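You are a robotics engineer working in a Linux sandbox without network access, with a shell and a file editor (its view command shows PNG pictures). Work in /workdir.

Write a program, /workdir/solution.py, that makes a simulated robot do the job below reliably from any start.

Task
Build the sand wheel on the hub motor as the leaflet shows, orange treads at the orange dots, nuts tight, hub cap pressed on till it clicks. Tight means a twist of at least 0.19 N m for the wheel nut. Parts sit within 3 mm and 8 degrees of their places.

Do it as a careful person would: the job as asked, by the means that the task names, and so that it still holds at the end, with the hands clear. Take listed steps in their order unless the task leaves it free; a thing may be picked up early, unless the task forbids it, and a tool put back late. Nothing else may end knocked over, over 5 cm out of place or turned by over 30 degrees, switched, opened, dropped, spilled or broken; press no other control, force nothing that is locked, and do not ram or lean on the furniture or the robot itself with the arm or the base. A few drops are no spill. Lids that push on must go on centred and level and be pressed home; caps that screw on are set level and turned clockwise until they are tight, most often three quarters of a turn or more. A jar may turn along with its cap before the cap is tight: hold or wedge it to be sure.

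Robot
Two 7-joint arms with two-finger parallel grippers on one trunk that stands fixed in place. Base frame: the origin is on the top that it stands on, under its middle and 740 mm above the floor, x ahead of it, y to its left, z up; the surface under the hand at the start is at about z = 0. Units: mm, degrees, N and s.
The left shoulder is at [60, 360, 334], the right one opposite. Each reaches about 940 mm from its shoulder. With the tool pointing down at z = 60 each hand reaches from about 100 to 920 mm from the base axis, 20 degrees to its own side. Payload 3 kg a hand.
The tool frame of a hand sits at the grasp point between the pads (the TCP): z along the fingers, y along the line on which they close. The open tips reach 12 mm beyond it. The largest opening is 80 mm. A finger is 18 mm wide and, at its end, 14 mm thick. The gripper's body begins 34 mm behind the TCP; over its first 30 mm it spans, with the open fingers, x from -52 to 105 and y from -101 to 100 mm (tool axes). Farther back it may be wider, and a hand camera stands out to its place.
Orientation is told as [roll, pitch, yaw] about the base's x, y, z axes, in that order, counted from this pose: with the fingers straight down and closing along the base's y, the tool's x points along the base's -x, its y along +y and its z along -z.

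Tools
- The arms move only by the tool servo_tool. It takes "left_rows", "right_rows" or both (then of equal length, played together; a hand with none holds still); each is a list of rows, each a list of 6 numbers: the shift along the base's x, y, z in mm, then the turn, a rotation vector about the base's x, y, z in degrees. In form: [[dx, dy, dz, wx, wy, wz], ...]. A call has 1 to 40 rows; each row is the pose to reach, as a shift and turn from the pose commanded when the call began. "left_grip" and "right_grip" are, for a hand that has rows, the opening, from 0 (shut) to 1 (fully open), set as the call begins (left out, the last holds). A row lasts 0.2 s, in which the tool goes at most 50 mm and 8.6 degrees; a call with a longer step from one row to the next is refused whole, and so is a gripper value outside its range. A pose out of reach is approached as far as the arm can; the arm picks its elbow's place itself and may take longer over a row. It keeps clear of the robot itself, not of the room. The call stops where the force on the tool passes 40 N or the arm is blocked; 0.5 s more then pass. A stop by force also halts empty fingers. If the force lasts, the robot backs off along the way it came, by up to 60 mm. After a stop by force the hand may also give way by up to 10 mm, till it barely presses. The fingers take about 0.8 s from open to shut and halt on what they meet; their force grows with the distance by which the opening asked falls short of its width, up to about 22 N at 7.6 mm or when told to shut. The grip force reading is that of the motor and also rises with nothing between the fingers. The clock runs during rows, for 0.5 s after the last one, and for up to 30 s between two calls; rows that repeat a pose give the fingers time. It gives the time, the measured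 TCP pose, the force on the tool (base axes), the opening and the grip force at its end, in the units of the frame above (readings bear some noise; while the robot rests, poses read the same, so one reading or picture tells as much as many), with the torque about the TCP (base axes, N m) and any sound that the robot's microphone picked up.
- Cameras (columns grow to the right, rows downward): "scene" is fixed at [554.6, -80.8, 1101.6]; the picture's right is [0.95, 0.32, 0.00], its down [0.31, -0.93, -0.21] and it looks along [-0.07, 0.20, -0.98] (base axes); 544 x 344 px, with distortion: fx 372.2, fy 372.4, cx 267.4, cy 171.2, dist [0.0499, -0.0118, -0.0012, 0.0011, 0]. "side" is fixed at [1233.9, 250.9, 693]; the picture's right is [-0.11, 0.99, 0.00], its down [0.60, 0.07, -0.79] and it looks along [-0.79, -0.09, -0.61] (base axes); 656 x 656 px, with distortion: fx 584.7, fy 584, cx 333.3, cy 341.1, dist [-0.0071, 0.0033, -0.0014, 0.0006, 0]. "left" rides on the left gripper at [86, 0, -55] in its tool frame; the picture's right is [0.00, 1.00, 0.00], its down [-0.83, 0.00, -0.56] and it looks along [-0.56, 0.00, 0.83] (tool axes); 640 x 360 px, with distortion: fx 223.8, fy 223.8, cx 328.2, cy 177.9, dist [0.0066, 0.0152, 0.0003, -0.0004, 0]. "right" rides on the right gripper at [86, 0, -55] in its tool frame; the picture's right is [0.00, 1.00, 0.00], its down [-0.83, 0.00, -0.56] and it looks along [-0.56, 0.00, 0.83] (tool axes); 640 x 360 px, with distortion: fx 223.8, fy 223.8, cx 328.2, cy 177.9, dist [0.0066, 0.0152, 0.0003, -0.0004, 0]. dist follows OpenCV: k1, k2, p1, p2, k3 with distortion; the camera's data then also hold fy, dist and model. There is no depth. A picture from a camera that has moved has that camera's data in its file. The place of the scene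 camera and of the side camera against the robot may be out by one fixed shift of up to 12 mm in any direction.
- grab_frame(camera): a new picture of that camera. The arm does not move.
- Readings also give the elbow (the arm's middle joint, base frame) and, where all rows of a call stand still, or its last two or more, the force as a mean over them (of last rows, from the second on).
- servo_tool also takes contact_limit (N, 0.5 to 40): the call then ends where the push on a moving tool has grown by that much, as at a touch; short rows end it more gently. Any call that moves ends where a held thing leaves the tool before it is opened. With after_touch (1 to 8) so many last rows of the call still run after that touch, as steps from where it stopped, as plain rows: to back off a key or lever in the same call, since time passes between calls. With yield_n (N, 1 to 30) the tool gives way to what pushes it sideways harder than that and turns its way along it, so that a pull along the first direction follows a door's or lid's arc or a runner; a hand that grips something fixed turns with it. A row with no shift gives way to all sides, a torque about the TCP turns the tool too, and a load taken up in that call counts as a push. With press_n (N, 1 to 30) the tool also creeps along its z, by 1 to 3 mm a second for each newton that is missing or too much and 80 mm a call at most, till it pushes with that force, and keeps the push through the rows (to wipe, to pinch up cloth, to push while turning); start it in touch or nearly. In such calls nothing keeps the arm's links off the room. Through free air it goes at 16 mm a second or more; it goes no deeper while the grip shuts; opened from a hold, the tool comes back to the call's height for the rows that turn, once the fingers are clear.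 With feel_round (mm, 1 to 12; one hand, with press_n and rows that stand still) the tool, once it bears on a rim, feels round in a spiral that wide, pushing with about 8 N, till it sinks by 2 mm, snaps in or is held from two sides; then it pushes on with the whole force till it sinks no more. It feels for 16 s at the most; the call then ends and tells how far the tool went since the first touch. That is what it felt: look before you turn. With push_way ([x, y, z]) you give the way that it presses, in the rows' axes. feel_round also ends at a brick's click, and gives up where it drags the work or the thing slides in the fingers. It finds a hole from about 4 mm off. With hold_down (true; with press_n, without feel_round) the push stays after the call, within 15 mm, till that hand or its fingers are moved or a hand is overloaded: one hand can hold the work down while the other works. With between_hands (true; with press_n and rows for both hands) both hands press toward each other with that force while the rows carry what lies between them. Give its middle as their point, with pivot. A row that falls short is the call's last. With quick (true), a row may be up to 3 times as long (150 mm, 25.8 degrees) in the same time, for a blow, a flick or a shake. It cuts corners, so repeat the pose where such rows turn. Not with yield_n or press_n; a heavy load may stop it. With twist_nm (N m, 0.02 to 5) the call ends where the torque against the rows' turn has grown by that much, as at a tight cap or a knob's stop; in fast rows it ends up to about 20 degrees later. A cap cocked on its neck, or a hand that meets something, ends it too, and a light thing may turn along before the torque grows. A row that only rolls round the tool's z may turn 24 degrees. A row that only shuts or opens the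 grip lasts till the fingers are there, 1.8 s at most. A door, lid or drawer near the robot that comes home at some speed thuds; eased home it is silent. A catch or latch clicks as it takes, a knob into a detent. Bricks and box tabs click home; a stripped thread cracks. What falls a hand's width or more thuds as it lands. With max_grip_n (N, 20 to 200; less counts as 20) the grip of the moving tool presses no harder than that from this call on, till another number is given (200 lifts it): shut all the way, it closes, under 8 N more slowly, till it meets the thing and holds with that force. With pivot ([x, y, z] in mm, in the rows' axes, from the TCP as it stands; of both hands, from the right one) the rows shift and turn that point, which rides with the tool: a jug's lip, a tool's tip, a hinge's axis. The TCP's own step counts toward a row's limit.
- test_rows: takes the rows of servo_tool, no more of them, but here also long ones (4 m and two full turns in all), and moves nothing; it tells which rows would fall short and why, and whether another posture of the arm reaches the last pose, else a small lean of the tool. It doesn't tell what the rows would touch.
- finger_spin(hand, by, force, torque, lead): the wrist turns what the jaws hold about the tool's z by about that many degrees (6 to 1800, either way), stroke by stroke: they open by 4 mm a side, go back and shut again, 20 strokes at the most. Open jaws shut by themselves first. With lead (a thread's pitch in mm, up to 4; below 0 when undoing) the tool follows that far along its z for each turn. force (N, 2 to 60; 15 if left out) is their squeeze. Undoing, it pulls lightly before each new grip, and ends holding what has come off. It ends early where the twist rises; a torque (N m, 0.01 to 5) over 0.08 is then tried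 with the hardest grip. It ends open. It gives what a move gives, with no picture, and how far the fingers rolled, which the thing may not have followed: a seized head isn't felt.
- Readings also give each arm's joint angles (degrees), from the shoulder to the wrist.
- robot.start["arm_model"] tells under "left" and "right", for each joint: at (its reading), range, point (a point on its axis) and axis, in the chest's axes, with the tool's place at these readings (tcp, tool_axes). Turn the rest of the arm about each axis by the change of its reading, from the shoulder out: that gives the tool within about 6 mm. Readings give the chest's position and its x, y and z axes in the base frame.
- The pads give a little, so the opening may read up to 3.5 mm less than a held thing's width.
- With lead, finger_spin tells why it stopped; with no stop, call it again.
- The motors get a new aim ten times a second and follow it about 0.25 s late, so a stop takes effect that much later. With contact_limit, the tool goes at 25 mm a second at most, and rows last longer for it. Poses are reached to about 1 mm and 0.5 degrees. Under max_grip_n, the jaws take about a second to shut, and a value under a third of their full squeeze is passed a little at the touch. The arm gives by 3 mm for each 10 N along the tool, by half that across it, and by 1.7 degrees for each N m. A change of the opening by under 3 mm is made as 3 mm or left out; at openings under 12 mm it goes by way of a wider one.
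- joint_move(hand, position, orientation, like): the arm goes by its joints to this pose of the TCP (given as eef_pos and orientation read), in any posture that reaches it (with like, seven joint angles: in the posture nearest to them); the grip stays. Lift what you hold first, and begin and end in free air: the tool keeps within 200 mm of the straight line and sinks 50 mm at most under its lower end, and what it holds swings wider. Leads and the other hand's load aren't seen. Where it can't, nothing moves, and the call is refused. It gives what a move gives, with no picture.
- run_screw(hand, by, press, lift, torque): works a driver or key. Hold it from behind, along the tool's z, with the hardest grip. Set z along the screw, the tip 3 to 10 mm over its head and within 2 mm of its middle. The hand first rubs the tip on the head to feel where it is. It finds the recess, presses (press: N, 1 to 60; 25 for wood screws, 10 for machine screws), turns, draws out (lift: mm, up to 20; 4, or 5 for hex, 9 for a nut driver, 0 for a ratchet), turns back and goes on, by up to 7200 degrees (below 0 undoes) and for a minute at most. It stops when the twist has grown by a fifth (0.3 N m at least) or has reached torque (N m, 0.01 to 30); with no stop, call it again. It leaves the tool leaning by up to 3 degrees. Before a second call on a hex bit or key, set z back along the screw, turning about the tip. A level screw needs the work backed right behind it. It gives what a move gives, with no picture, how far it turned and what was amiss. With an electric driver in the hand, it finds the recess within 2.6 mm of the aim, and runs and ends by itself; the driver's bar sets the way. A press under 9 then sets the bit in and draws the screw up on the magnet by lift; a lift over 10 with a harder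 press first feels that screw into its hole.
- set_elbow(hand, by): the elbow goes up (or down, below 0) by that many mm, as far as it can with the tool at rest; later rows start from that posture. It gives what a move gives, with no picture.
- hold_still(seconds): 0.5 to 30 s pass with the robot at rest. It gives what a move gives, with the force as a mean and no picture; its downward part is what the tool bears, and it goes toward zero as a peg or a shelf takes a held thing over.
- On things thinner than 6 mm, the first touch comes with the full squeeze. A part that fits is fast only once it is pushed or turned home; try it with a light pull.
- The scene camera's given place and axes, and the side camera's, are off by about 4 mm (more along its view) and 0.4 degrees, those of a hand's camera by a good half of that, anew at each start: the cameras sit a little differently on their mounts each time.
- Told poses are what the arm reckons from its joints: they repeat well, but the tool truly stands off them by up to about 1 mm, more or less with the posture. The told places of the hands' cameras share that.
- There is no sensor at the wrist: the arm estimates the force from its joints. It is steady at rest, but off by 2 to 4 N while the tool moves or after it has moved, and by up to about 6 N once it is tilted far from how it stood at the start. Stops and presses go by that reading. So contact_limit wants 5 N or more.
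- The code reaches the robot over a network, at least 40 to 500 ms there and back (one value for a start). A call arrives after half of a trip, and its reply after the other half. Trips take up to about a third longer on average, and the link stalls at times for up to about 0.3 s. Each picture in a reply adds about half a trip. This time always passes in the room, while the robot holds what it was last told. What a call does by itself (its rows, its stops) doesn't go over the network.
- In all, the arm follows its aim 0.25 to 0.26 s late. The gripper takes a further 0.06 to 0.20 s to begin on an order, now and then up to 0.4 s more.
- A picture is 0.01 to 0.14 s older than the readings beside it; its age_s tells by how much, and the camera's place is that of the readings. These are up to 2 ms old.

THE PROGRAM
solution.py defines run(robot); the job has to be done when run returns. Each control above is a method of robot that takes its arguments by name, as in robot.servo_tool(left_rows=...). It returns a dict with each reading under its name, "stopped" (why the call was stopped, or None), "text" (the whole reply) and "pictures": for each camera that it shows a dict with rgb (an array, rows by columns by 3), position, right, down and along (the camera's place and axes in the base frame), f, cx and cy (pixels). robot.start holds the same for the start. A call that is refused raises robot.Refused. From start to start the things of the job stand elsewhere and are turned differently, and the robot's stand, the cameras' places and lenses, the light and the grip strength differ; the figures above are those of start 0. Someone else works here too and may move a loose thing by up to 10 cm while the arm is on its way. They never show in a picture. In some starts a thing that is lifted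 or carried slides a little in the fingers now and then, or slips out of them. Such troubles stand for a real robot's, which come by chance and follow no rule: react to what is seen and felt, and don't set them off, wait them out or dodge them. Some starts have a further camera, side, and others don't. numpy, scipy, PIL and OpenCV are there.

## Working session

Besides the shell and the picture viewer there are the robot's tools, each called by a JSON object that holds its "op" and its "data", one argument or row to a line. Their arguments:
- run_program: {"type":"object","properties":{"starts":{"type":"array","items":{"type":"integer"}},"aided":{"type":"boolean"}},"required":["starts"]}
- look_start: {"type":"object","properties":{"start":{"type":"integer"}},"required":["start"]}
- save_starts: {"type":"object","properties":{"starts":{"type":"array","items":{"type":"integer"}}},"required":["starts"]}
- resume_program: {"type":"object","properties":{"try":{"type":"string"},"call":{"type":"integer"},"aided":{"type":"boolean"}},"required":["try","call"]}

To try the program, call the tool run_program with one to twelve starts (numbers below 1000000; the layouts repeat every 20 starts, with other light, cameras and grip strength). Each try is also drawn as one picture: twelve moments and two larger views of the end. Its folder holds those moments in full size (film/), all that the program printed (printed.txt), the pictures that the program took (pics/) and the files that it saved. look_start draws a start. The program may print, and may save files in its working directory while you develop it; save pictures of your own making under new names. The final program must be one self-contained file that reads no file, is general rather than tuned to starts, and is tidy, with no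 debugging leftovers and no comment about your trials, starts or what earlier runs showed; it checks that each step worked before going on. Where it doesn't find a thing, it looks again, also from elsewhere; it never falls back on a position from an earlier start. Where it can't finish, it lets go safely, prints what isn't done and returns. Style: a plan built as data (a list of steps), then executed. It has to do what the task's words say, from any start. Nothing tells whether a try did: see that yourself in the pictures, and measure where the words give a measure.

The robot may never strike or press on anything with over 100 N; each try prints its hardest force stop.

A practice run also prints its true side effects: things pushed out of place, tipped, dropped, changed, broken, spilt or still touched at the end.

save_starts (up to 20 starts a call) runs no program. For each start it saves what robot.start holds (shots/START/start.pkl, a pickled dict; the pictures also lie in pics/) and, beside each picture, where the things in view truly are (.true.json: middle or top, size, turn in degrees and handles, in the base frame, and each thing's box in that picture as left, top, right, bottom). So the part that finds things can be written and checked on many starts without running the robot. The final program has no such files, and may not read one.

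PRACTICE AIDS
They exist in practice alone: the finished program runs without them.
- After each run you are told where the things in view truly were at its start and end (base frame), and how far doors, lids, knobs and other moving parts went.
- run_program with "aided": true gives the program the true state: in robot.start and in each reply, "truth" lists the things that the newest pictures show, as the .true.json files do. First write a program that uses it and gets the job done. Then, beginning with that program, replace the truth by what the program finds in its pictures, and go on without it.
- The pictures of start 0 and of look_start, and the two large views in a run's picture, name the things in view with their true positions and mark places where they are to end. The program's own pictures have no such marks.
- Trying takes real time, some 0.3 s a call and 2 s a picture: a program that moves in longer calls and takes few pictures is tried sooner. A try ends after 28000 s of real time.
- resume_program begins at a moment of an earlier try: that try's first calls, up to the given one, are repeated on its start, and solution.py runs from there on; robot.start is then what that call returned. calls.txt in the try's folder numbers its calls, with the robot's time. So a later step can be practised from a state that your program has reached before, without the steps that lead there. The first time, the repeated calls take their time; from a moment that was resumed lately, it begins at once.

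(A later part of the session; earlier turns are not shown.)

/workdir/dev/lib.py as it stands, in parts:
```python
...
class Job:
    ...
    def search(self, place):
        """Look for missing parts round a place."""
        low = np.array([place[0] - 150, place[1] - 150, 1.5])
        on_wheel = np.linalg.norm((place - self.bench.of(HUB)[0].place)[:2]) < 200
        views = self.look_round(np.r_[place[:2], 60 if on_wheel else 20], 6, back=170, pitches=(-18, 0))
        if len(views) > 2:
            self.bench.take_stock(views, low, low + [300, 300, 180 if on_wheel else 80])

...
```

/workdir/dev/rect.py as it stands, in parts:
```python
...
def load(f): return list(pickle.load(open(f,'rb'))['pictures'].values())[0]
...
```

```bash
cd /workdir && sed -n 150,262p src/b_shapes.py; cat src/f_bench.py
```

```text
        self.skin = spaced(cells[(depth < -0.8) & (depth > -2.4)], 4) if skin is None else skin

    def resting(self, up):
        """Its pose on the floor z = 0, with this direction of its own pointing up."""
        pose = inv(frame(np.zeros(3), up, [0.3, 0.5, 0.81]))
        return shift(z=-(self.points @ unit(up)).min()) @ pose

    def density(self, spread):
        """How full the space round its middle is, under a bell of this width."""
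        bell = np.exp(-0.5 * np.sum((self.filling / spread) ** 2, 1))
        return bell.sum() * (self.pitch / spread / np.sqrt(2 * np.pi)) ** 3

    def differs(self, one, other):
        """By how many mm two poses differ, at the shape's ends."""
        ends = self.radius * (np.array([UP, -UP]) if self.round_part else np.vstack([np.eye(3), -np.eye(3)]))
        return np.linalg.norm(apply(one, ends) - apply(other, ends), axis=1).max()

    def nearest(self, pose, other):
        """The pose, for a round part turned about its axis to agree with the other one."""
        return frame(pose[:3, 3], pose[:3, 2], other[:3, 1] + 1e-3 * other[:3, 0]) if self.round_part else pose

    def seen(self, eye):
        """Which edge points show to an eye in the part's frame."""
        sight = unit(eye - self.points)
        one, other = np.sum(self.one * sight, 1), np.sum(self.other * sight, 1)
        shown = np.where(self.sharp, np.maximum(one, other) > 0.03, one * other < 0)
        shown[shown] = ~hidden(self.solids, self.points[shown], eye)
        return shown


# The kit's parts, each with z up as it sits in the wheel. A rim's origin is on its top face and
# its x axis runs through a stud hole; a tread's x axis points out of the wheel.

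SLOT_RADIUS, STUD_RADIUS = 71.0, 44.0
TREAD_HALF, TAB_LENGTH = 24.8, 7.7
STUD_LENGTH = 74.5
STUDS = (0, 120, 240)


def tread_shape():
    arc = np.linspace(-19, 19, 7)
    ring = np.vstack([polar(80, arc), polar(64, arc[::-1])]) - [SLOT_RADIUS, 0, 0]
    body = [ring + [0, 0, z] for z in (-TREAD_HALF, TREAD_HALF)]
    tab = [np.array([[-3, -13, z], [3, -13, z], [3, 13, z], [-3, 13, z]])
           for z in (-TREAD_HALF - TAB_LENGTH, -TREAD_HALF)]
    vee = np.array([[15.2, 0], [-9.3, 23.8], [-15.3, 23.8], [9.5, 0], [-15.3, -23.8], [-9.3, -23.8]])
    foot = np.c_[np.sqrt(80 ** 2 - vee[:, 0] ** 2) - SLOT_RADIUS, vee]
    crest = np.c_[17.8 - 0.006 * vee[:, 0] ** 2, vee]
    blocks = [np.vstack([b[[i, i + 2, 11 - i, 13 - i]] for b in body]) for i in (0, 2, 4)]
    blocks += [np.vstack([crest[k], np.c_[[5] * 4, vee[k]]]) for k in ([0, 1, 2, 3], [3, 4, 5, 0])]
    rests = [(UP, 0), (polar(1, 0), 2), (-UP, 5), (polar(1, 180), 4), (polar(1, 71), 9), (polar(1, -71), 9)]
    twins = [shift(x) @ turn(y=over) @ turn(x=a) for over, x in ((0, 0), (180, 0), (180, 5), (180, 10))
             for a in range(0, 360, 90)]
    return Shape([edges_of(body), edges_of(tab), edges_of([foot, crest])], blocks + [np.vstack(tab)],
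                 rests, twins[1:])


def rim_shape(plate, boss, bore, height, slots):
    edges = [lathe([(82, -plate), (82, 0)], sides=120),
             lathe([(boss, 0), (boss, height), (bore, height), (bore, height - 0.01)])]
    for a in STUDS:
        edges += [circle(3.4, polar(STUD_RADIUS, a)), circle(12, polar(43, a + 60))]
        edges += [circle(4, polar(57.7, a))] if slots else []
    slot = np.array([[-3.4, -13.4, 0], [3.4, -13.4, 0], [3.4, 13.4, 0], [-3.4, 13.4, 0]])
    edges += [outline(apply(turn(z=40 * i), slot + [SLOT_RADIUS, 0, 0])) for i in range(slots)]
    return Shape(edges, [drum(boss, 0, height), drum(82, -plate, -0.5)], twins=[turn(z=a) for a in range(8, 120, 8)],
                 skin=polar(63, np.arange(0, 360, 4), -1.5))


def motor_shape():
    """Its origin is on the flange that the slotted rim comes to lie on."""
    studs = polar(STUD_RADIUS, np.array(STUDS))[:, :2]
    side = outline([[64.4, -52, -35.2], [64.4, 52, -35.2]])[:42]
    edges = [circle(54.5, np.zeros(3)), circle(10.6, 6.7 * UP)]
    edges += [side @ turn(z=a)[:3, :3] for a in range(0, 360, 90)]
    edges += [lathe([(2.9, 0), (2.9, STUD_LENGTH - 3), (1.5, STUD_LENGTH)], *xy, sides=16) for xy in studs]
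    return Shape(edges, [drum(55, -44, -0.5), box(-65, 65, -65, 65, -46, -35.7)]
                 + [drum(3, 0, STUD_LENGTH, *xy) for xy in studs])


def turned_shape(profile, blocks):
    twins = [turn(x=180)] + [turn(z=a) @ turn(x=90) for a in range(0, 360, 60)]
    rests = [(UP, 0), (-UP, 4), (polar(1, 0), 12)]
    return Shape([lathe(profile, sides=30)], [drum(*block) for block in blocks], rests, twins, True)


TREAD, MOTOR = tread_shape(), motor_shape()
SLOTTED_RIM, OUTER_RIM = rim_shape(8, 19.75, 12.5, 20, 9), rim_shape(10, 16, 11.5, 13, 0)
NUT = turned_shape([(3.2, -11.49), (3.2, -11.5), (7.4, -11.5), (7.4, -0.6), (12.6, -0.6),
                    (12.6, 11.2), (3.2, 11.2), (3.2, 11.19)], [(7.4, -11.5, -0.6), (12.6, -0.6, 11.2)])
CAP = turned_shape([(10.4, -11.9), (10.4, -5.9), (16.35, -5.9), (16.35, 6.7), (14, 10.3), (7, 11.6)],
                   [(10.4, -11.9, -5.9), (16.35, -5.9, 6.7), (14, 6.7, 10.3)])


# The hand, in the tool's frame. All but the fingers is drawn a little larger than it is.

def finger_blocks(gap):
    finger = np.vstack([box(-9, 9, 0, 14, 11, 12), box(-10.5, 10.5, 0, 26, -34, -24)])
    return [(finger + [0, gap / 2, 0]) * [1, side, 1] for side in (1, -1)]


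FINGER_DOTS = spaced(wires(finger_blocks(0)[0], 3), 4)
HOUSING = [np.vstack([box(-22, 22, -103, 103, -33, -32), box(-33, 33, -103, 103, -100, -54)]),
           box(-54, -22, -19, 19, -86, -48), box(20, 107, -18, 18, -82, -40),
           drum(60, -265, -100), drum(87, -135, -105)]
HOUSING_DOTS = np.vstack([spaced(wires(block, 6), pitch) for block, pitch in zip(HOUSING, (18, 18, 14, 60, 45))])


@functools.lru_cache(maxsize=None)
def gripper(gap):
    """The hand's body at this opening, in whole mm; its first two solids are the fingers."""
    fingers = [(FINGER_DOTS + [0, gap / 2, 0]) * [1, side, 1] for side in (1, -1)]
    return Body(finger_blocks(gap) + HOUSING, np.vstack(fingers + [HOUSING_DOTS]))


# ---------------------------------------------------------------- the kit and the bench

STAND_OFF = 55.0    # from how far back the fingers come to a part, and how far they leave it


def fan(spot, closing, width, cost, most=-1, tilts=range(0, 360, 15), depths=(0,), aside=0.0):
    """Grasps that close along one line through a spot of a part, with the fingers at each tilt round it.

    most is how far the fingers may lean when they seat the part; below 0 they can't seat it.
    depths and aside draw the hand back, so that only the tips or the corners of the pads grip."""
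    start = frame(spot, -UP if abs(closing[2]) < 0.5 else polar(1, 0), closing)
    for tilt, depth in itertools.product(tilts, depths):
        pose = start @ shift(-aside * np.sign(wrap(tilt))) @ turn(y=tilt) @ shift(z=-3 - depth)
        yield pose, width, cost + (depth + aside) / 3, lean(pose) < most + 1


class Grasps:
    """Tool poses in a part's frame, with the width gripped, a cost, and whether they can seat it."""

    def __init__(self, shape, fans):
        poses, widths, costs, seating = (np.array(column) for column in zip(*itertools.chain(*fans)))
        free = np.zeros(len(poses), bool)
        for width in set(widths):
            some = widths == width
            free[some] = clearance(gripper(round(width + 4)), poses[some], [(shape, np.eye(4))], 1.0) > 0
        self.poses, self.widths, self.costs, self.seating = poses[free], widths[free], costs[free], seating[free]


def tread_grasps():
    lines = []
    for sign in (1, -1):
        for z, cost, most in ((14, 0, 30), (0, 1, -1), (-14, 0.5, -1)):
            lines.append(((4.6, 0, z), sign * polar(1, 90), 52.2, cost + 0.5, most))
        for a, z, cost, most in ((0, 14, 0, 30), (0, -14, 0, -1), (9.5, 0, 1, -1), (8, -9, 1, -1),
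                                 (8, 9, 1, -1), (-9, -17, 1.5, -1), (-9, 17, 1.5, -1)):
            lines.append((polar(76.1, a, z) - [SLOT_RADIUS, 0, 0], sign * polar(1, a), 25.8, cost, most))
        lines.append(((0, 0, -TAB_LENGTH / 2), sign * UP, 2 * TREAD_HALF + TAB_LENGTH, 3))
    return Grasps(TREAD, [fan(*one, depths=(0, 4)) for one in lines])


def boss_grasps(shape, height, width, every):
    return Grasps(shape, [fan(height * UP, polar(1, a), width, 0, 0, [0]) for a in range(every // 2, 360, every)])


def round_grasps(shape, length, spots):
    """Grasps across a part's axis, and from end to end; a spot is a height, a width, a cost and a lean."""
    fans = [fan(np.zeros(3), sign * UP, length, 4, depths=(0, 3)) for sign in (1, -1)]
    for z, *rest in spots:
        fans += [fan(z * UP, polar(1, a), *rest[:2], depths=(3,)) for a in (90, 270)]
        fans += [fan(z * UP, polar(1, a), *rest, (*range(0, 360, 15), 52.5, 232.5)) for a in range(10, 360, 20)]
        fans += [fan(z * UP, polar(1, a), *rest, (-29, -25, 50, 151, 155, 230), aside=7.5) for a in range(0, 360, 9)]
    return Grasps(shape, fans)


@dataclass(eq=False)
class Kind:
    name: str
    count: int
    shape: Shape
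    tints: tuple
    grasps: Grasps = None
    symmetry: int = 360     # turned by so many degrees, it sits in the wheel as well
    entry: float = 0.0      # the height over its seat at which it begins to engage,
    home: float = 0.0       # below which it may be let go,
    deepest: float = 0.0    # down to which it is pushed,
    rest: float = 0.0       # and at which it then rests


TREAD_GRASPS = tread_grasps()
NUT_GRASPS = round_grasps(NUT, 22.7, [(11, 25, 0, 15), (5.3, 25, 0.5, -1), (-11, 14.8, 0.5, -1), (-14, 14.8, 1, -1)])
CAP_GRASPS = round_grasps(CAP, 23.5, [(8, 32, 0, 45), (1.5, 32, 0.5, -1), (-4.5, 32, 0.5, -1), (-8, 32, 1, -1)])

HUB = Kind("hub motor", 1, MOTOR, ())
WHITE_RIM = Kind("slotted rim", 1, SLOTTED_RIM, (), boss_grasps(SLOTTED_RIM, 19, 39.5, 20), 120, 74.5, 16, 4, 0)
BLUE_RIM = Kind("outer rim", 1, OUTER_RIM, (BLUE,), boss_grasps(OUTER_RIM, 12.5, 32.5, 30), 120, 22, 5, -3, 0)
ORANGE_TREAD = Kind("orange tread", 3, TREAD, (ORANGE,), TREAD_GRASPS, 360, TAB_LENGTH, 4.2, -2, 0)
BLACK_TREAD = Kind("black tread", 6, TREAD, (BLACK,), TREAD_GRASPS, 360, TAB_LENGTH, 4.2, -2, 0)
WHEEL_NUT = Kind("wheel nut", 3, NUT, (BLACK, BRASS), NUT_GRASPS, 30, 10, 9, 3, 6.5)
HUB_CAP = Kind("hub cap", 1, CAP, (RED,), CAP_GRASPS, 5, 6.5, 4.5, -1, 1.0)
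RIMS, DARK_PARTS = (WHITE_RIM, BLUE_RIM), (HUB_CAP, BLACK_TREAD, WHEEL_NUT)
SMALL_PARTS = (ORANGE_TREAD, *DARK_PARTS)


@dataclass(eq=False)
class Part:
    kind: Kind
    pose: np.ndarray
    step: object = None     # the step that has seated it; None while it is loose

    @property
    def place(self):
        return self.pose[:3, 3]


# In the base frame: the table, the robot's own feet, and the side of the table where the leaflet stands.
TABLE = Body([box(-400, 1500, -900, 900, -200, 0)], np.zeros((1, 3)))
FEET = blocks_body(drum(57, 0, 30, 3, 0), drum(47, 0, 125, 3, 0), drum(26, 0, 900, 3, 0),
                   *(block for y in (360, -360) for block in (
                       drum(80, 0, 140, 60, y), drum(66, 0, 400, 60, y), box(-95, 30, y - 92, y + 92, 0, 60))),
                   pitch=25)
LEAFLET = blocks_body(np.array([(x, y, z) for x, front in ((110, -150), (250, -138), (650, -138), (770, -165))
                                for y, z in ((front, 0), (front - 155, 272), (-430, 0), (-430, 272))], float),
                      pitch=40)

# From the board's foot under the motor's axis: the board and the holders on it.
FLANGE_HEIGHT, BOARD_TOP = 57.0, 11.0
BOARD = Body([box(-356, 356, -138, 180, -5, BOARD_TOP)], box(-356, 356, -138, 180, 0, BOARD_TOP))
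RAILS = [(side * x, y) for x in (154, 237, 320) for side, y in ((-1, 76), (1, 76), (1, 142))]
PEGS, CAP_SEAT, HOLDER_TOP = [(x, 142) for x in (-255, -195, -135)], (-320, 144), 20.0
HOLDERS = [(blocks_body(box(-w, w, -d, d, BOARD_TOP, HOLDER_TOP), pitch=6), shift(*place))
           for w, d, places in ((20, 13, RAILS), (2, 2, PEGS), (21, 21, [CAP_SEAT])) for place in places]
WHOLE_WHEEL = blocks_body(drum(93, FLANGE_HEIGHT, 146), pitch=6)
UNDER_WHEEL = blocks_body(drum(96, 0, FLANGE_HEIGHT + 6))


class Bench:
    """Where the parts are."""

    def __init__(self):
        self.parts, self.board = [], None

    def of(self, *kinds):
        return [part for part in self.parts if part.kind in kinds]

    def loose(self, *kinds):
        return [part for part in self.of(*(kinds or RIMS + SMALL_PARTS)) if part.step is None]

    def missing(self, kinds=RIMS + SMALL_PARTS):
        counts = {kind: kind.count - len(self.of(kind)) for kind in kinds}
        return {kind: count for kind, count in counts.items() if count > 0}

    def bodies(self, *without):
        return [(part.kind.shape, part.pose) for part in self.parts if part not in without]

    def things(self, *without):
        """All that a hand could touch, but these parts."""
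        things = [(body, np.eye(4)) for body in (TABLE, FEET, LEAFLET)] + self.bodies(*without)
        if self.board is not None:
            things += [(BOARD, self.board)] + [(body, self.board @ place) for body, place in HOLDERS]
        return things

    def screens(self, *without):
        """The solids that may hide a part from a camera."""
        return np.concatenate([FEET.solids] + [moved(pose, body.solids) for body, pose in self.bodies(*without)])

    def floor(self, place):
        """The height of the table, the board or the wheel under a place."""
        solids = np.concatenate([moved(self.board, BOARD.solids)] + [
            moved(part.pose, part.kind.shape.solids) for part in self.of(HUB, *RIMS)])
        heights = np.arange(np.floor(place[2]), 0, -1.0)
        below = heights[outside(solids, np.c_[np.tile(place[:2], (len(heights), 1)), heights]) < 0.6]
        return below[0] if len(below) else 0.0

    def free_spots(self, part):
        """Level spots with room round them for a part and a hand, the roomiest first."""
        spots = np.array([(x, y, 0.0) for x in range(-240, 301, 30) for y in (*range(-90, 141, 30), 235, 255)])
        spots = apply(self.board, spots[np.linalg.norm(spots, axis=1) > 150 + part.kind.shape.radius])
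        spots[:, 2] = [self.floor(spot + 12 * UP) for spot in spots]
        holders = np.concatenate([moved(self.board @ place, body.solids) for body, place in HOLDERS])
        room = np.minimum(outside(self.screens(part), spots + 8 * UP), outside(holders, spots + 5 * UP) + 15)
        order = np.argsort(-np.minimum(room, 100) + 0.05 * np.linalg.norm(spots - part.place, axis=1))
        return spots[order[room[order] > part.kind.shape.radius + 20]]

    def free_rails(self, part):
        """The poses in which a tread would stand in a pair of rails, clear of the other parts."""
        poses = np.array([self.board @ shift(x, y, HOLDER_TOP + TREAD_HALF) @ turn(z=a)
                          for x, y in RAILS for a in (90, -90)])
        return poses[clearance(TREAD, poses, self.bodies(part), 20.0) > 15]

    def follow_board(self, views, doubted=()):
        """The board lies loose on the table. If the views show the wheel elsewhere, move all that is built with it."""
        built = [part for part in self.parts if part.step]
        top = max((part for part in self.of(HUB, *RIMS) if part in built and part not in doubted),
                  key=lambda part: part.place[2])
        pose, score = fit(top.kind.shape, top.pose, views, give=level(5, 4), screens=self.screens(top))
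        slid, turned = (pose - top.pose)[:2, 3], wrap(heading(pose[:3, 0]) - heading(top.pose[:3, 0]))
        if score > SURE and (np.linalg.norm(slid) > 1.5 or abs(turned) > 1.2):
            move = shift(*(top.place[:2] + slid)) @ turn(z=turned) @ shift(*-top.place[:2])
            self.board = move @ self.board
            for part in built:
                part.pose = move @ part.pose

    def take_stock(self, views, low, high):
        """Check the loose parts in a box of space against the views, and look there for the missing ones."""
        for part in self.loose():
            if (low < part.place).all() and (part.place < high).all() and len(nearest_views(views, part.place)) > 2:
                part.pose, score = identify(part.kind, [part.pose], views, self.screens(part), PLAIN, 0.5)
                if score < SURE:
                    self.parts.remove(part)
        for kind in self.missing(RIMS):
            self.find_rim(kind, views)
        screens, below = self.screens(), [BOARD] if self.loose(WHITE_RIM) else [BOARD, UNDER_WHEEL]
        below = moved(self.board, np.concatenate([body.solids for body in below]))
        found = find_parts(self.missing(SMALL_PARTS), views, low, high,
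                           lambda cells: (outside(screens, cells) < 4) | (outside(below, cells) < 0),
                           screens, self.floor)
        self.parts += [Part(kind, upright(pose)) for kind, pose in found]

    def find_rim(self, kind, views):
        found = []
        for view in views:
            guesses = [pose for pose, _ in find_level(kind.shape, 82, BOARD_TOP + 9, view)
                       if outside(self.screens(), pose[:3, 3]) > 20]
            found += [identify(kind, [pose], views, self.screens(), 1.0) for pose in guesses[:2]]
            if found and max(score for _, score in found) > PLAIN:
                break
        pose, score = max(found, key=lambda guess: guess[1], default=(None, 0))
        if score > SURE:
            self.parts.append(Part(kind, upright(pose, 1.5)))


def upright(pose, within=4.0):
    """The pose with its z axis made plumb, if it nearly is."""
    for up in (UP, -UP):
        if angle(pose[:3, 2], up) < within:
            return frame(pose[:3, 3], up, pose[:3, 1])
    return pose
```

```bash
cd /workdir && cat src/e_arm.py; grep -n "def identify" -A45 src/d_find.py
```

```text
# ---------------------------------------------------------------- arms

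class Trouble(Exception):
    """A step did not work; the text says what was seen or felt."""


class Kinematics:
    """One arm's joints, worked out for many poses at once, with the elbow kept up."""

    def __init__(self, start, side):
        model = start["arm_model"][side]
        chest = shift(*start["chest position"])
        chest[:3, :3] = np.transpose(start["chest axes"])
        tool = shift(*model["tcp"])
        tool[:3, :3] = np.transpose(model["tool_axes"])
        self.tool = frame(apply(chest, tool[:3, 3]), (chest @ tool)[:3, 2], (chest @ tool)[:3, 1])
        self.points = apply(chest, model["point"])
        self.axes = unit(np.array(model["axis"]) @ chest[:3, :3].T)
        self.at = np.array(model["at"], float)
        self.low, self.high = np.array(model["range"], float).T
        self.shoulder = self.points[0]

    def forward(self, joints):
        """Tool poses, and each joint's point and axis."""
        joints = np.atleast_2d(joints)
        n = len(joints)
        spin, offset = np.tile(np.eye(3), (n, 1, 1)), np.zeros((n, 3))
        points, axes = np.zeros((n, 7, 3)), np.zeros((n, 7, 3))
        for j in range(7):
            axes[:, j] = spin @ self.axes[j]
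            points[:, j] = spin @ self.points[j] + offset
            spin = spin @ Rotation.from_rotvec(
                np.outer(joints[:, j] - self.at[j], self.axes[j]), degrees=True).as_matrix()
            offset = points[:, j] - spin @ self.points[j]
        poses = np.tile(np.eye(4), (n, 1, 1))
        poses[:, :3, :3] = spin @ self.tool[:3, :3]
        poses[:, :3, 3] = spin @ self.tool[:3, 3] + offset
        return poses, points, axes

    def solve(self, poses):
        """Joint angles for tool poses, and the degrees left to the nearest joint's end."""
        poses = np.asarray(poses).reshape(-1, 4, 4)
        joints = np.tile(self.at, (len(poses), 1))
        joints[:, [2, 4]] = 0
        wrist = poses[:, :3, 3] - 200 * poses[:, :3, 2] - self.shoulder
        bearing = np.degrees(np.arctan2(wrist[:, 1], wrist[:, 0]))
        first = heading(self.tool[:3, 3] - self.shoulder)
        joints[:, 0] += wrap(bearing - first) * np.sign(self.axes[0, 2])
        now, _, axes = self.forward(joints)
        quat = Rotation.from_matrix(now[:, :3, :3].transpose(0, 2, 1) @ poses[:, :3, :3]).as_quat()
        sense = np.sign(np.sum(axes[:, 6] * now[:, :3, 2], 1))
        joints[:, 6] += sense * 2 * np.degrees(np.arctan2(quat[:, 2], quat[:, 3]))
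        free = [0, 1, 3, 4, 5, 6]
        for _ in range(25):
            now, points, axes = self.forward(joints)
            spin = Rotation.from_matrix(poses[:, :3, :3] @ now[:, :3, :3].transpose(0, 2, 1))
            error = np.c_[(poses[:, :3, 3] - now[:, :3, 3]) / 300, spin.as_rotvec()]
            lever = np.cross(axes, now[:, None, :3, 3] - points) / 300
            slope = np.concatenate([lever, axes], 2)[:, free]
            step = np.linalg.solve(slope @ slope.transpose(0, 2, 1) + 1e-3 * np.eye(6),
                                   slope @ error[..., None])[..., 0]
            step *= np.minimum(1, 0.35 / (np.abs(step).max(1, keepdims=True) + 1e-9))
            joints[:, free] += np.degrees(step)
        middle = (self.low + self.high) / 2
        joints = middle + wrap(joints - middle)
        margin = np.minimum(joints - self.low, self.high - joints).min(1)
        return joints, np.where(np.abs(error).max(1) < 0.004, margin, -180.0)

    def roll_room(self, poses):
        """For each tool pose, how far the wrist can roll on from it in the sense that tightens."""
        wrist = self.solve(poses)[0][:, 6]
        return self.high[6] - wrist if self.axes[6] @ self.tool[:3, 2] > 0 else wrist - self.low[6]


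def line(start, goal, pace=45.0, swing=8.0):
    """Rows along a straight way, of at most pace mm and swing degrees each."""
    far, turned = apart(start, goal)
    n = int(max(1, np.ceil(far / pace), np.ceil(turned / swing)))
    return [stepped(start, between(start, goal) * (i + 1) / n) for i in range(n)]


class Hand:
    """One arm with its gripper and camera, and the part that it holds."""

    def __init__(self, robot, side, home):
        self.robot, self.side, self.home = robot, side, home
        self.arm, self.mount = Kinematics(robot.start, side), Mount()
        self.load, self.grasp, self.heard = None, None, ""
        self.read(robot.start)
        self.aim = self.pose

    def read(self, reply):
        side = self.side
        self.pose = shift(*(reply[side + "_eef_pos"] + self.mount.offset))
        told = Rotation.from_euler("xyz", reply[side + "_orientation"], degrees=True)
        self.pose[:3, :3] = told.as_matrix() @ FINGERS_DOWN[:3, :3]
        self.reply, self.gap = reply, reply[side + "_finger_gap"]
        self.twist = reply[side + "_moment"][2]
        self.heard += str(reply.get("heard", ""))
        if self.load:
            self.load.pose = self.pose @ inv(self.grasp)

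    def call(self, tool, **arguments):
        """Use one of the robot's tools. Tells why it was stopped, if it was."""
        try:
            self.read(getattr(self.robot, tool)(**arguments))
        except self.robot.Refused as refusal:
            raise Trouble(f"{tool} was refused: {refusal}")
        self.aim = self.pose
        return self.reply["stopped"]

    def rows(self, poses):
        """The poses as rows from the present aim; their turn goes on evenly past half a circle."""
        rows = [np.zeros(6)]
        for pose in poses:
            short = between(self.aim, pose)
            long = short - np.r_[0, 0, 0, 360 * unit(short[3:])]
            rows.append(min(short, long, key=lambda row: np.linalg.norm(row - rows[-1])))
        return {self.side + "_rows": [row.tolist() for row in rows[1:]]}

    def play(self, poses, gap=None, **options):
        """Run through these poses, one a row. Tells why it was stopped, if it was."""
        if gap is not None:
            options[self.side + "_grip"] = float(np.clip(gap / 80, 0, 1))
        for first in range(0, len(poses), 36):
            some = poses[first:first + 36]
            stop = self.call("servo_tool", **self.rows(line(self.aim, some[0], 48, 8.5) + some[1:]), **options)
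            far, turned = apart(self.pose, some[-1])
            if stop or far > 40 or turned > 15:
                return stop or "the arm fell short"
            if far < 2 and turned < 1.5:
                self.aim = some[-1]
        return None

    def cruise(self, poses, gap=None):
        """Run through poses in free air. The elbow tends to sink as the tool leans, so it is raised on the way."""
        leans = np.cumsum([angle(a[:3, 2], b[:3, 2]) for a, b in zip([self.aim] + poses, poses)])
        for _, leg in itertools.groupby(zip(leans // 30, poses), key=lambda pair: pair[0]):
            stop = self.play([pose for _, pose in leg], gap)
            if stop:
                return stop
            plain, margin = self.arm.solve(self.pose)
            sunk = self.arm.forward(plain)[1][0, 3, 2] - self.reply[self.side + "_elbow"][2]
            if sunk > 50 and margin[0] > 5:
                self.call("set_elbow", hand=self.side, by=sunk)
        return None

    def move(self, goal, pace=45.0, **options):
        """Go straight to a pose."""
        return self.play(line(self.aim, goal, pace) + [goal], **options)

    def feel_toward(self, goal, pace, force, near=3.5):
        """Go toward a pose until something is touched. The force is only estimated, so an early touch is felt twice."""
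        if self.move(goal, pace, contact_limit=force) and apart(self.pose, goal)[0] > near:
            self.move(goal, 2, contact_limit=force)

    def set_gap(self, gap):
        self.play([self.aim] * 5, gap)

    def sweep(self, start, goal):
        """Rows along the way that the joints allow, kept from sagging between the two poses."""
        far, turned = apart(start, goal)
        if turned < 20 and np.linalg.norm((goal - start)[:2, 3]) < 150:
            return line(start, goal) if far + turned > 0.1 else []
        joints, margin = self.arm.solve([start, goal])
        if margin.min() < -90:
            return line(start, goal)
        parts = np.linspace(0, 1, 241)
        way = self.arm.forward(joints[0] + np.outer(parts, joints[1] - joints[0]))[0]
        way[:, 2, 3] = np.maximum(way[:, 2, 3], start[2, 3] + parts * (goal[2, 3] - start[2, 3]))
        way[0], way[-1] = start, goal
        rows = [start]
        for before, pose in zip(way, way[1:]):
            far, turned = apart(rows[-1], pose)
            if far > 45 or turned > 8.2:
                rows.append(before)
        return rows[1:] + [goal]

    def reaches(self, poses):
        """Ask the robot whether the arm can run through these poses."""
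        some = np.unique(np.linspace(0, len(poses) - 1, 40).round().astype(int))
        try:
            return "every row is in reach" in self.robot.test_rows(**self.rows([poses[i] for i in some]))["text"]
        except self.robot.Refused:
            return False

    def strayed(self):
        """Whether the arm's posture is far from the plain one for which ways are planned."""
        return np.abs(self.arm.solve(self.pose)[0] - self.reply[self.side + "_joint angles"]).max() > 70

    def straighten(self):
        """Rise into free air, and go by the joints to the plain posture at the hand's own side."""
        for _ in range(2):
            self.move(shift(z=max(0.0, 420 - self.pose[2, 3])) @ self.aim, 15)
            if self.pose[2, 3] > 300:
                break
            self.call("set_elbow", hand=self.side, by=150)
        else:
            raise Trouble(f"the {self.side} hand can't rise from {self.pose[:3, 3].round()}")
        told = Rotation.from_matrix((self.home @ FINGERS_DOWN)[:3, :3]).as_euler("xyz", degrees=True)
        self.call("joint_move", hand=self.side, position=self.home[:3, 3].tolist(), orientation=told.tolist(),
                  like=self.arm.solve(self.home)[0][0].tolist())

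    def look(self):
        picture = self.robot.grab_frame(camera=self.side)["pictures"][self.side]
        return View(picture, self.mount, self.pose, self.gap)
208:def identify(kind, guesses, views, screens, doubt=0.0, colour=1.0):
209-    """The pose, near one of the guesses, that agrees best with the views, and its score.
210-
211-    While the score is under doubt, the turned poses that look much the same are tried too.
212-    colour is how much the tints count beside the edges; glare spoils them in a near view."""
213-    shape, views = kind.shape, nearest_views(views, guesses[0][:3, 3], 6)
214-
215-    def best_of(poses):
216-        for number, reaches, most in ((3, (4, 2, 1.2), 8), (6, (3, 2, 1.5, 1), 2), (6, (2, 1.5, 1, 1), 1)):
217-            fitted = [fit(shape, pose, views[:number], reaches, (4, 6), screens) for pose in poses]
218-            scores = [score * (1 - colour + colour * tint_share(kind, pose, views[:number], screens))
219-                      for pose, score in fitted]
220-            poses = [fitted[i][0] for i in np.argsort(scores)[::-1][:most]]
221-        return poses[0], max(scores)
222-
223-    if not views:
224-        return guesses[0], 0.0
225-    pose, score = best_of(guesses)
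226-    while shape.twins and 0.1 < score < doubt:
227-        twin, rival = best_of([pose @ twin for twin in shape.twins])
228-        if rival - clutter(shape, twin, views) < score - clutter(shape, pose, views) + 0.01:
229-            break
230-        pose, score = twin, rival
231-    return pose, score
232-
233-
234-def find_parts(wanted, views, low, high, taken, screens, floor):
235-    """Up to the wanted number of each kind within a box of space, as (kind, pose)."""
236-    if not wanted:
237-        return []
238-    hull, found, wanted = Hull(views, low, high, taken), [], dict(wanted)
239-    for (least, colour, needed), kind in itertools.product(ROUNDS, wanted):
240-        if not wanted[kind]:
241-            continue
242-        hull.fill(least)
243-        for other, place in found:
244-            hull.drop(lambda cells: outside(moved(place, other.shape.solids), cells) < (4 if other is kind else 6))
245-        for _ in range(2 * wanted[kind] + 3):
246-            seed, bulk = hull.seed(kind)
247-            if bulk < 0.3 or not wanted[kind]:
248-                break
249-            guesses = hull.settle(kind, seed, floor(seed)) + hull.settle(kind, seed)
250-            pose, score = identify(kind, guesses, views, screens, 1.0, colour)
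251-            hull.drop(lambda cells: np.linalg.norm(cells - seed, axis=1) < 0.5 * kind.shape.radius)
252-            enough = score > (needed if kind.shape.round_part else SURE + 0.05)
253-            if enough and outside(screens, apply(pose, kind.shape.skin)).min() > -3:
```

```bash
cd /workdir && cat dev/build.sh dev/mk.sh dev/log.py dev/ed.py; ls dev; ls runs/048_start134/pics | head -5; cat runs/048_start134/pics/$(ls runs/048_start134/pics | grep json | head -1); grep -vn "test_rows" runs/048_start134/calls.txt | awk '$2>700 && $2<1130' | awk '{printf "%s:%s:%s ", $1,$2,substr($4,1,4)}' | sed 's/[0-9]*:\([0-9]*\):/\1:/g' | fold -w 200 | head -40
```

```text
#!/bin/bash
# build.sh [extra.py ...] : solution.py = src (+ dev appendices)
cd /workdir; cat src/[a-z]_*.py > dev/lib.py
cat dev/lib.py "$@" > solution.py
#!/bin/bash
# mk.sh "stop='..',troubles=3" : dev build
cd /workdir; echo "CFG.update($1)" > /tmp/cfg.py; echo "import os; os.environ['OPENBLAS_NUM_THREADS']=os.environ['OMP_NUM_THREADS']='1'" > /tmp/head.py
cat src/[a-z]_*.py > dev/lib.py; cat /tmp/head.py dev/lib.py dev/log.py /tmp/cfg.py > solution.py; python3 -m py_compile solution.py


# ======== dev appendix
import pickle, time, os, sys, builtins, traceback
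try:
    import threadpoolctl; threadpoolctl.threadpool_limits(1)
except Exception: pass
cv2.setNumThreads(1)
np.set_printoptions(precision=1,suppress=True,linewidth=200)
CFG=dict(stop=None,troubles=99,resume=None,skip=())
KINDS={k.name:k for k in (HUB,)+RIMS+SMALL_PARTS}
class Link:
    def __init__(s,robot): s.r=robot; s.start=robot.start; s.n=0; s.t=0; s.Refused=robot.Refused; s.truth={}; s.last=None
    def __getattr__(s,k):
        def f(**a):
            try: r=getattr(s.r,k)(**a)
            except s.r.Refused as e: log('   REFUSED',k,str(e)[:200]); raise
            finally: s.n+=1
            s.t=r.get('t',s.t)
            if k=='grab_frame': s.last=r.get('truth'); s.pics=r['pictures']
            if k=='test_rows':
                if 'every row' not in r['text']: log('   test',list(a)[0][:5],r['text'][:190].replace('\n',' '))
            elif r.get('stopped') and 'as much as was asked' not in r['stopped']: log('   STOP',k,r['stopped'][:200])
            if r.get('heard'): log('   HEARD',r['heard'])
            if k=='set_elbow': log('   elbow',a['hand'][0],round(a['by']),r[a['hand']+'_elbow'][2],np.round(r[a['hand']+'_joint angles']).astype(int))
            if k=='hold_still': log('   M',r['left_moment'],r['right_moment'])
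            if k in('finger_spin','joint_move'): log('  ',k,r.get('fingers rolled'),r.get('stopped'))
            return r
        return f
LINK=None; META={}; FITS=[]
def log(*a):
    with open('log.txt','a') as f: builtins.print(f'{LINK.n:4d} {LINK.t:5.0f}',*a,file=f)
class Halt(Exception): pass
def terr(kind,pose):
    if not LINK.last: return ''
    c=apply(pose,[3.6,0,-3.85] if kind.shape is TREAD else [0,0,{'slotted rim':6,'outer rim':1.5,'hub motor':14}.get(kind.name,0)])
    T=[t for t in LINK.last if t['name']==kind.name]
    if not T: return 'truth none'
    t=min(T,key=lambda t:np.linalg.norm(c-t['centre'])); return f"terr {c-t['centre']} tilt {angle(pose[:3,2],UP):.0f}/{t['tilt']}"
def wrap_(cls,name,f):
    old=getattr(cls,name); setattr(cls,name,lambda s,*a,**k:f(old,s,*a,**k))
def _look(old,s):
    v=old(s); v.n=LINK.n; p=LINK.pics[s.side]
    META[v.n]=dict(pic={k:p[k] for k in p if k!='rgb'},side=s.side,tool=s.pose,gap=s.gap,error=s.mount.error,offset=s.mount.offset,truth=LINK.last); return v
wrap_(Hand,'look',_look)
def _sight(old,s,hand,part,guesses,view=None):
    pose,score=old(s,hand,part,guesses,view); FITS.append((LINK.n,part.kind.name,part.pose,pose,score))
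    log(f"   see {hand.side[0]}{'H' if hand.load else ' '} {part.kind.name} {score:.2f} n{len(guesses)} d{between(part.pose,pose)} {terr(part.kind,pose)}"); return pose,score
wrap_(Job,'sight',_sight)
def _grip(old,s,t):
    log(f'   grip {t.hand.side[0]} {t.part.kind.name} at {t.part.place.round()} w{t.width:.0f} lean {lean(t.tool):.0f} gap+{t.gap-t.width:.0f} cost {t.cost:.1f} spot {t.grasp[:3,3]} along {t.grasp[:3,2]}')
    old(s,t); log(f"   got {t.hand.gap} off {between(t.tool,t.hand.pose)[:3]} F{t.hand.reply[t.hand.side+'_ft_force']} j{np.round(t.hand.reply[t.hand.side+'_joint angles']).astype(int)}")
wrap_(Job,'grip',_grip)
def _aim(old,s,hand,step,seat):
    r=old(s,hand,step,seat); s._seat=r; log('   anchor',between(seat,r)); return r
wrap_(Job,'aim_at_seat',_aim)
def _rel(old,s,hand):
    if getattr(s,'_seat',None) is not None and hand.load: log('   let go at',between(s._seat,hand.load.pose),'F',hand.reply[hand.side+'_ft_force'])
    s._seat=None; old(s,hand)
wrap_(Job,'release',_rel)
for _n in('hand_over','set_down','search','survey'):
    wrap_(Job,_n,lambda old,s,*a,_n=_n,**k:(log('  ',_n.upper()),old(s,*a,**k))[1])
def _stock(old,s,views,low,high):
    t=time.process_time(); old(s,views,low,high); last=LINK.last
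    LINK.last=[x for v in views for x in (META[v.n]['truth'] or [])]
    log(f'   stock {len(views)} views {[v.n for v in views]} {time.process_time()-t:.0f}s missing',{k.name:n for k,n in s.missing().items()})
    FITS.extend((-views[-1].n,p.kind.name,p.pose,p.pose,0) for p in s.parts)
    for p in s.loose():
        if (low<p.place).all() and (p.place<high).all(): log('     ',p.kind.name,p.place.round(),terr(p.kind,p.pose))
    LINK.last=last
wrap_(Bench,'take_stock',_stock)
def _tight(old,s,step):
    TW=[]; og=Hand.set_gap
    def sg(h,gap):
        b=h.twist; og(h,gap)
        if gap==38: TW.append(round(b-h.twist,2))
    Hand.set_gap=sg
    try: old(s,step)
    finally: log('   twists',TW); Hand.set_gap=og
wrap_(Job,'tighten',_tight)
for _st in PLAN:
    if _st.words.startswith('tighten'): _st.action=lambda job,_,n=NUTS[int(_st.words[-1])-1]:job.tighten(n)
_run=run
def run(robot):
    global LINK,print,Job
    LINK=Link(robot); job=[]; troubles=[]; J=Job; t0=time.time()
    ck=pickle.load(open(CFG['resume'],'rb')) if CFG['resume'] else None
    if ck: LINK.start={**ck['start'],**robot.start}; LINK.n=ck['n']
    init=J.__init__
    def init2(s,r):
        init(s,r); job.append(s)
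        if ck:
            s.bench.board=ck['board']; s.bench.parts=[Part(KINDS[k],p,PLAN[i] if isinstance(i,int) else i) for k,p,i in ck['parts']]
            s.done={PLAN[i] for i in ck['done']}; s.lost=ck['lost']
            for h,m,(ld,g) in zip(s.hands,ck['mounts'],ck['loads']):
                h.mount.__dict__.update(m)
                if ld is not None: h.load,h.grasp=s.bench.parts[ld],g
                h.read(LINK.start); h.aim=h.pose
        s.done|={st for st in PLAN if any(w in st.words for w in CFG['skip'])}
    J.__init__=init2
    def pr(*a):
        text=' '.join(map(str,a)); s=job[0]; log(text,f'[cpu {time.process_time():.0f} real {time.time()-t0:.0f}]')
        if 'trouble' in text:
            troubles.append(text)
            if len(troubles)>=CFG['troubles']: raise Halt
        if any(text==st.words for st in PLAN):
            if text.startswith('look for'): log('   mounts',*[between(np.eye(4),h.mount.error).round(2).tolist() for h in s.hands],s.hands[0].mount.offset,terr(HUB,s.bench.of(HUB)[0].pose),heading(s.bench.board[:3,0]).round(2))
            CK[LINK.n]=pickle.dumps(dict(n=LINK.n,start={k:v for k,v in LINK.start.items() if k not in('pictures','truth')},board=s.bench.board,parts=[(p.kind.name,p.pose,PLAN.index(p.step) if p.step in PLAN else p.step) for p in s.bench.parts],done=[PLAN.index(x) for x in s.done],lost=s.lost,mounts=[h.mount.__dict__ for h in s.hands],loads=[(s.bench.parts.index(h.load) if h.load else None,h.grasp) for h in s.hands]))
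            if CFG['stop'] and CFG['stop'] in text: raise Halt
    CK={}; print=pr
    try: _run(LINK)
    except Halt: pass
    except Exception: log(traceback.format_exc()); builtins.print('CRASH',traceback.format_exc()[-300:])
    pickle.dump(dict(meta=META,fits=FITS,ck=CK),open('dbg.pkl','wb'))
    import resource
    builtins.print(f'done {len(job[0].done)}/{len(PLAN)} troubles {len(troubles)} cpu {time.process_time():.0f} real {time.time()-t0:.0f} MB {resource.getrusage(0).ru_maxrss//1000}')
def sub(f,a,b,n=1):
    p='/workdir/'+f; s=open(p).read(); assert s.count(a)>=1,(f,a); assert n==0 or s.count(a)==n,(f,a,s.count(a)); open(p,'w').write(s.replace(a,b))
base.py
build.sh
ck.pkl
crop.py
ctx.sh
d2.py
d3.py
dbg.py
devtools.py
ed.py
edge.py
ev.py
ev2.py
ev2r.py
f1.py
f2.py
f2.sh
f3.py
f4.py
f5.py
fake.py
job.py
lay0.pkl
lay1.pkl
lay10.pkl
lay11.pkl
lay12.pkl
lay13.pkl
lay14.pkl
lay15.pkl
lay16.pkl
lay17.pkl
lay18.pkl
lay19.pkl
lay2.pkl
lay3.pkl
lay4.pkl
lay5.pkl
lay6.pkl
lay7.pkl
lay8.pkl
lay9.pkl
lib.py
log.py
m1.py
m2.py
m3.py
m4.py
meas.py
mk.sh
mkck.py
mklay.py
mont.py
nf.py
nuts.py
ov.py
rect.py
scan.py
scan2.py
scan3.py
scan4.py
show.py
solution_036_clean.py
solution_047_clean.py
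src_old
state0.pkl
t1.py
t2.py
t3.py
t4.py
t5.py
t6.py
t7.py
t8.py
t9.py
t9b.py
trk.py
000_left.json
000_left.png
000_right.json
000_right.png
000_scene.json
{"position": [396.2, 325.4, 380.1], "right": [-0.0005, 1.0, 0.0009], "down": [0.8265, -0.0002, 0.5629], "along": [0.5629, 0.001, -0.8265], "f": 223.8, "cx": 328.2, "cy": 177.9, "fy": 223.8, "dist": [0.0066, 0.0152, 0.0003, -0.0004, 0], "model": "radial", "age_s": 0.021}430:701.1:serv 431:703.1:serv 432:704.3:serv 433:706.1:serv 434:707.6:serv 435:707.8:grab 437:710.9:serv 438:711.0:grab 439:712.2:serv 440:715.1:serv 441:717.1:serv 442:718.5:serv 443:719.8:serv 444:7
19.9:grab 446:723.7:serv 447:723.8:grab 448:725.2:serv 449:727.4:serv 450:728.7:serv 451:730.5:serv 452:732.0:serv 453:732.1:grab 455:737.5:serv 456:737.6:grab 457:738.9:serv 458:741.7:serv 459:743.8:
serv 460:745.4:serv 461:746.7:serv 462:746.8:grab 464:749.1:serv 465:750.6:serv 466:750.8:grab 468:752.8:serv 469:754.4:serv 470:754.6:grab 471:755.8:serv 472:758.6:serv 473:760.5:serv 474:762.4:serv 
475:763.8:serv 477:766.2:serv 478:768.3:serv 479:768.5:grab 481:770.3:serv 482:772.2:serv 483:772.4:grab 484:773.6:serv 485:776.7:serv 486:776.9:grab 487:778.3:serv 488:780.5:serv 489:781.7:serv 490:7
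83.6:serv 491:785.0:serv 492:785.2:grab 494:790.5:serv 495:790.6:grab 497:794.8:serv 498:794.9:grab 500:798.5:serv 501:798.6:grab 503:805.6:serv 504:805.8:grab 506:809.3:serv 507:809.5:grab 509:813.0:
serv 510:813.1:grab 512:821.3:serv 513:821.5:grab 515:829.3:serv 516:829.5:grab 517:831.7:serv 518:834.5:serv 519:836.4:serv 520:838.0:serv 521:839.5:serv 522:839.6:grab 524:844.4:serv 525:844.6:grab 
526:845.9:serv 527:847.8:serv 528:847.9:grab 529:849.5:serv 530:852.3:serv 531:853.5:serv 532:855.4:serv 533:856.8:serv 534:857.0:grab 536:860.5:serv 537:860.7:grab 539:864.9:serv 540:865.0:grab 542:8
71.6:serv 543:871.7:grab 545:880.8:serv 546:880.9:grab 547:883.2:serv 548:886.0:serv 549:888.1:serv 550:889.8:serv 551:891.0:serv 552:891.2:grab 554:892.6:serv 555:892.8:grab 556:894.1:serv 557:896.0:
serv 558:896.1:grab 559:897.7:serv 560:900.5:serv 561:901.7:serv 562:903.6:serv 563:905.0:serv 564:905.2:grab 566:911.8:serv 567:912.0:grab 569:916.1:serv 570:916.2:grab 572:922.8:serv 573:923.0:grab 
575:926.1:serv 576:926.3:grab 577:928.5:serv 578:931.4:serv 579:933.3:serv 580:934.9:serv 581:936.2:serv 582:936.3:grab 584:937.8:serv 585:938.0:grab 586:939.3:serv 587:941.1:serv 588:941.3:grab 589:9
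42.9:serv 590:945.7:serv 591:946.9:serv 592:948.8:serv 593:949.8:serv 594:950.0:grab 595:951.5:serv 596:954.2:serv 597:967.3:serv 598:968.5:serv 599:970.4:serv 600:971.9:serv 601:972.0:grab 603:975.5:
serv 604:975.7:grab 606:979.3:serv 607:979.4:grab 609:983.0:serv 610:983.2:grab 612:991.4:serv 613:991.5:grab 615:1005.9:serv 617:1010.8:serv 618:1011.0:grab 619:1012.4:serv 620:1015.3:serv 621:1017.3
:serv 622:1019.0:serv 623:1020.2:serv 624:1020.4:grab 626:1025.2:serv 627:1025.4:grab 628:1026.7:serv 629:1028.5:serv 630:1028.7:grab 631:1030.1:serv 632:1032.1:serv 633:1033.3:serv 634:1035.2:serv 63
5:1036.6:serv 636:1036.8:grab 638:1040.6:serv 640:1044.5:serv 641:1044.6:grab 643:1046.0:serv 644:1048.3:serv 645:1092.6:fing 646:1094.0:serv 648:1101.1:serv 649:1101.3:grab 651:1102.7:serv 652:1105.0
:serv 
```

```bash
cd /workdir && cat dev/mont.py; ls runs/048_start134/pics | grep png | sed -n '1,8p;200,204p'; python3 - <<'EOF'
import json,glob,re
calls=[l.split() for l in open('runs/048_start134/calls.txt')]
grabs=[(int(c[0]),float(c[1])) for c in calls if c[3]=='grab_frame']
pics=sorted(glob.glob('runs/048_start134/pics/*.json'),key=lambda p:int(re.search(r'/(\d+)_',p).group(1)))[4:]
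print(len(grabs),len(pics))
for (n,t),p in zip(grabs,pics):
    if 560<t<1000:
        j=json.load(open(p)); print(n,t,p.split('/')[-1][:-5],[round(x) for x in j['position']],end=' | ')
EOF
```

```text
import sys,cv2,pickle,numpy as np
# usage: mont.py dir cols scale name[:x0,y0,x1,y1] ...
d=sys.argv[1]; cols=int(sys.argv[2]); sc=float(sys.argv[3]); ims=[]
for a in sys.argv[4:]:
    n,_,c=a.partition(':')
    if n.endswith('.png') or n.endswith('.jpg'): im=cv2.imread(f'{d}/{n}')
    else:
        r=pickle.load(open(f'{d}/{n}.pkl','rb')); im=list(r['pictures'].values())[0]['rgb'][:,:,::-1]
    if c:
        x0,y0,x1,y1=map(int,c.split(',')); im=im[y0:y1,x0:x1]
    im=cv2.resize(im,None,fx=sc,fy=sc,interpolation=cv2.INTER_CUBIC if sc>=1 else cv2.INTER_AREA)
    cv2.putText(im,n,(3,14),0,0.5,(0,255,255),1); ims.append(im)
H=max(i.shape[0] for i in ims); W=max(i.shape[1] for i in ims)
ims=[cv2.copyMakeBorder(i,0,H-i.shape[0],0,W-i.shape[1],0) for i in ims]
while len(ims)%cols: ims.append(ims[0]*0)
cv2.imwrite('/workdir/view/a.png',np.vstack([np.hstack(ims[i:i+cols]) for i in range(0,len(ims),cols)]))
000_left.png
000_right.png
000_scene.png
000_side.png
006_right.png
012_left.png
015_left.png
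019_left.png
1557_right.png
1560_right.png
1563_right.png
1566_right.png
1569_right.png
465 465
340 563.1 1073_right [280, -34, 208] | 346 571.3 198_right [451, -75, 202] | 351 581.2 1084_left [82, -71, 248] | 357 590.6 941_right [229, 334, 261] | 362 597.8 1159_right [305, 288, 245] | 366 602.6 952_right [231, 181, 207] | 375 616.7 788_right [450, -97, 248] | 379 624.2 676_right [404, 13, 243] | 382 628.8 1792_right [830, -248, 247] | 388 635.2 1801_right [147, -110, 260] | 394 643.5 1617_left [224, -152, 244] | 399 655.5 1744_right [46, 69, 245] | 405 664.9 173_right [711, -188, 208] | 409 669.0 589_left [496, -64, 285] | 413 675.2 995_left [658, 286, 245] | 422 688.8 487_right [695, 96, 159] | 426 693.2 1132_left [784, 246, 249] | 429 699.6 375_right [344, -35, 228] | 435 707.8 1143_right [229, 334, 261] | 438 711.0 446_left [333, 359, 101] | 444 719.9 852_right [532, 36, 247] | 447 723.8 1295_left [684, 242, 254] | 453 732.1 1004_left [119, 113, 260] | 456 737.6 1813_left [150, -187, 246] | 462 746.8 555_left [377, -33, 278] | 466 750.8 396_left [687, 134, 111] | 470 754.6 929_left [798, 247, 249] | 479 768.5 1497_right [330, 330, 208] | 483 772.4 1173_right [482, 180, 208] | 486 776.9 317_left [466, 126, 226] | 492 785.2 1628_right [484, 42, 249] | 495 790.6 766_right [525, 96, 308] | 498 794.9 089_left [657, 209, 219] | 501 798.6 855_right [533, 36, 227] | 504 805.8 1440_right [246, 9, 235] | 507 809.5 1034_right [376, -31, 285] | 510 813.1 1404_right [525, -33, 285] | 513 821.5 1483_right [231, 180, 207] | 516 829.5 1401_right [450, -141, 247] | 522 839.6 536_left [436, 122, 216] | 525 844.6 1342_right [485, 330, 260] | 528 847.9 752_right [467, 283, 130] | 534 857.0 1469_right [382, 330, 208] | 537 860.7 1654_left [565, 231, 255] | 540 865.0 1097_right [715, -110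, 235] | 543 871.7 814_right [524, 96, 309] | 546 880.9 1542_right [54, 150, 248] | 552 891.2 263_right [386, 85, 169] | 555 892.8 617_left [377, 52, 285] | 558 896.1 552_left [408, 84, 278] | 564 905.2 884_right [450, -97, 248] | 567 912.0 523_left [558, 179, 253] | 570 916.2 000_scene [714, 314, 1057] | 573 923.0 599_left [368, -18, 240] | 576 926.3 1580_right [898, -132, 248] | 582 936.3 1531_left [118, 113, 260] | 585 938.0 679_right [405, 12, 224] | 588 941.3 992_left [601, 404, 207] | 594 950.0 527_left [439, 127, 226] | 601 972.0 1331_right [480, 333, 260] | 604 975.7 1260_right [640, -42, 236] | 607 979.4 1022_right [194, 69, 245] | 610 983.2 1718_left [600, 404, 207] | 613 991.5 1738_right [251, 187, 207] | 
```

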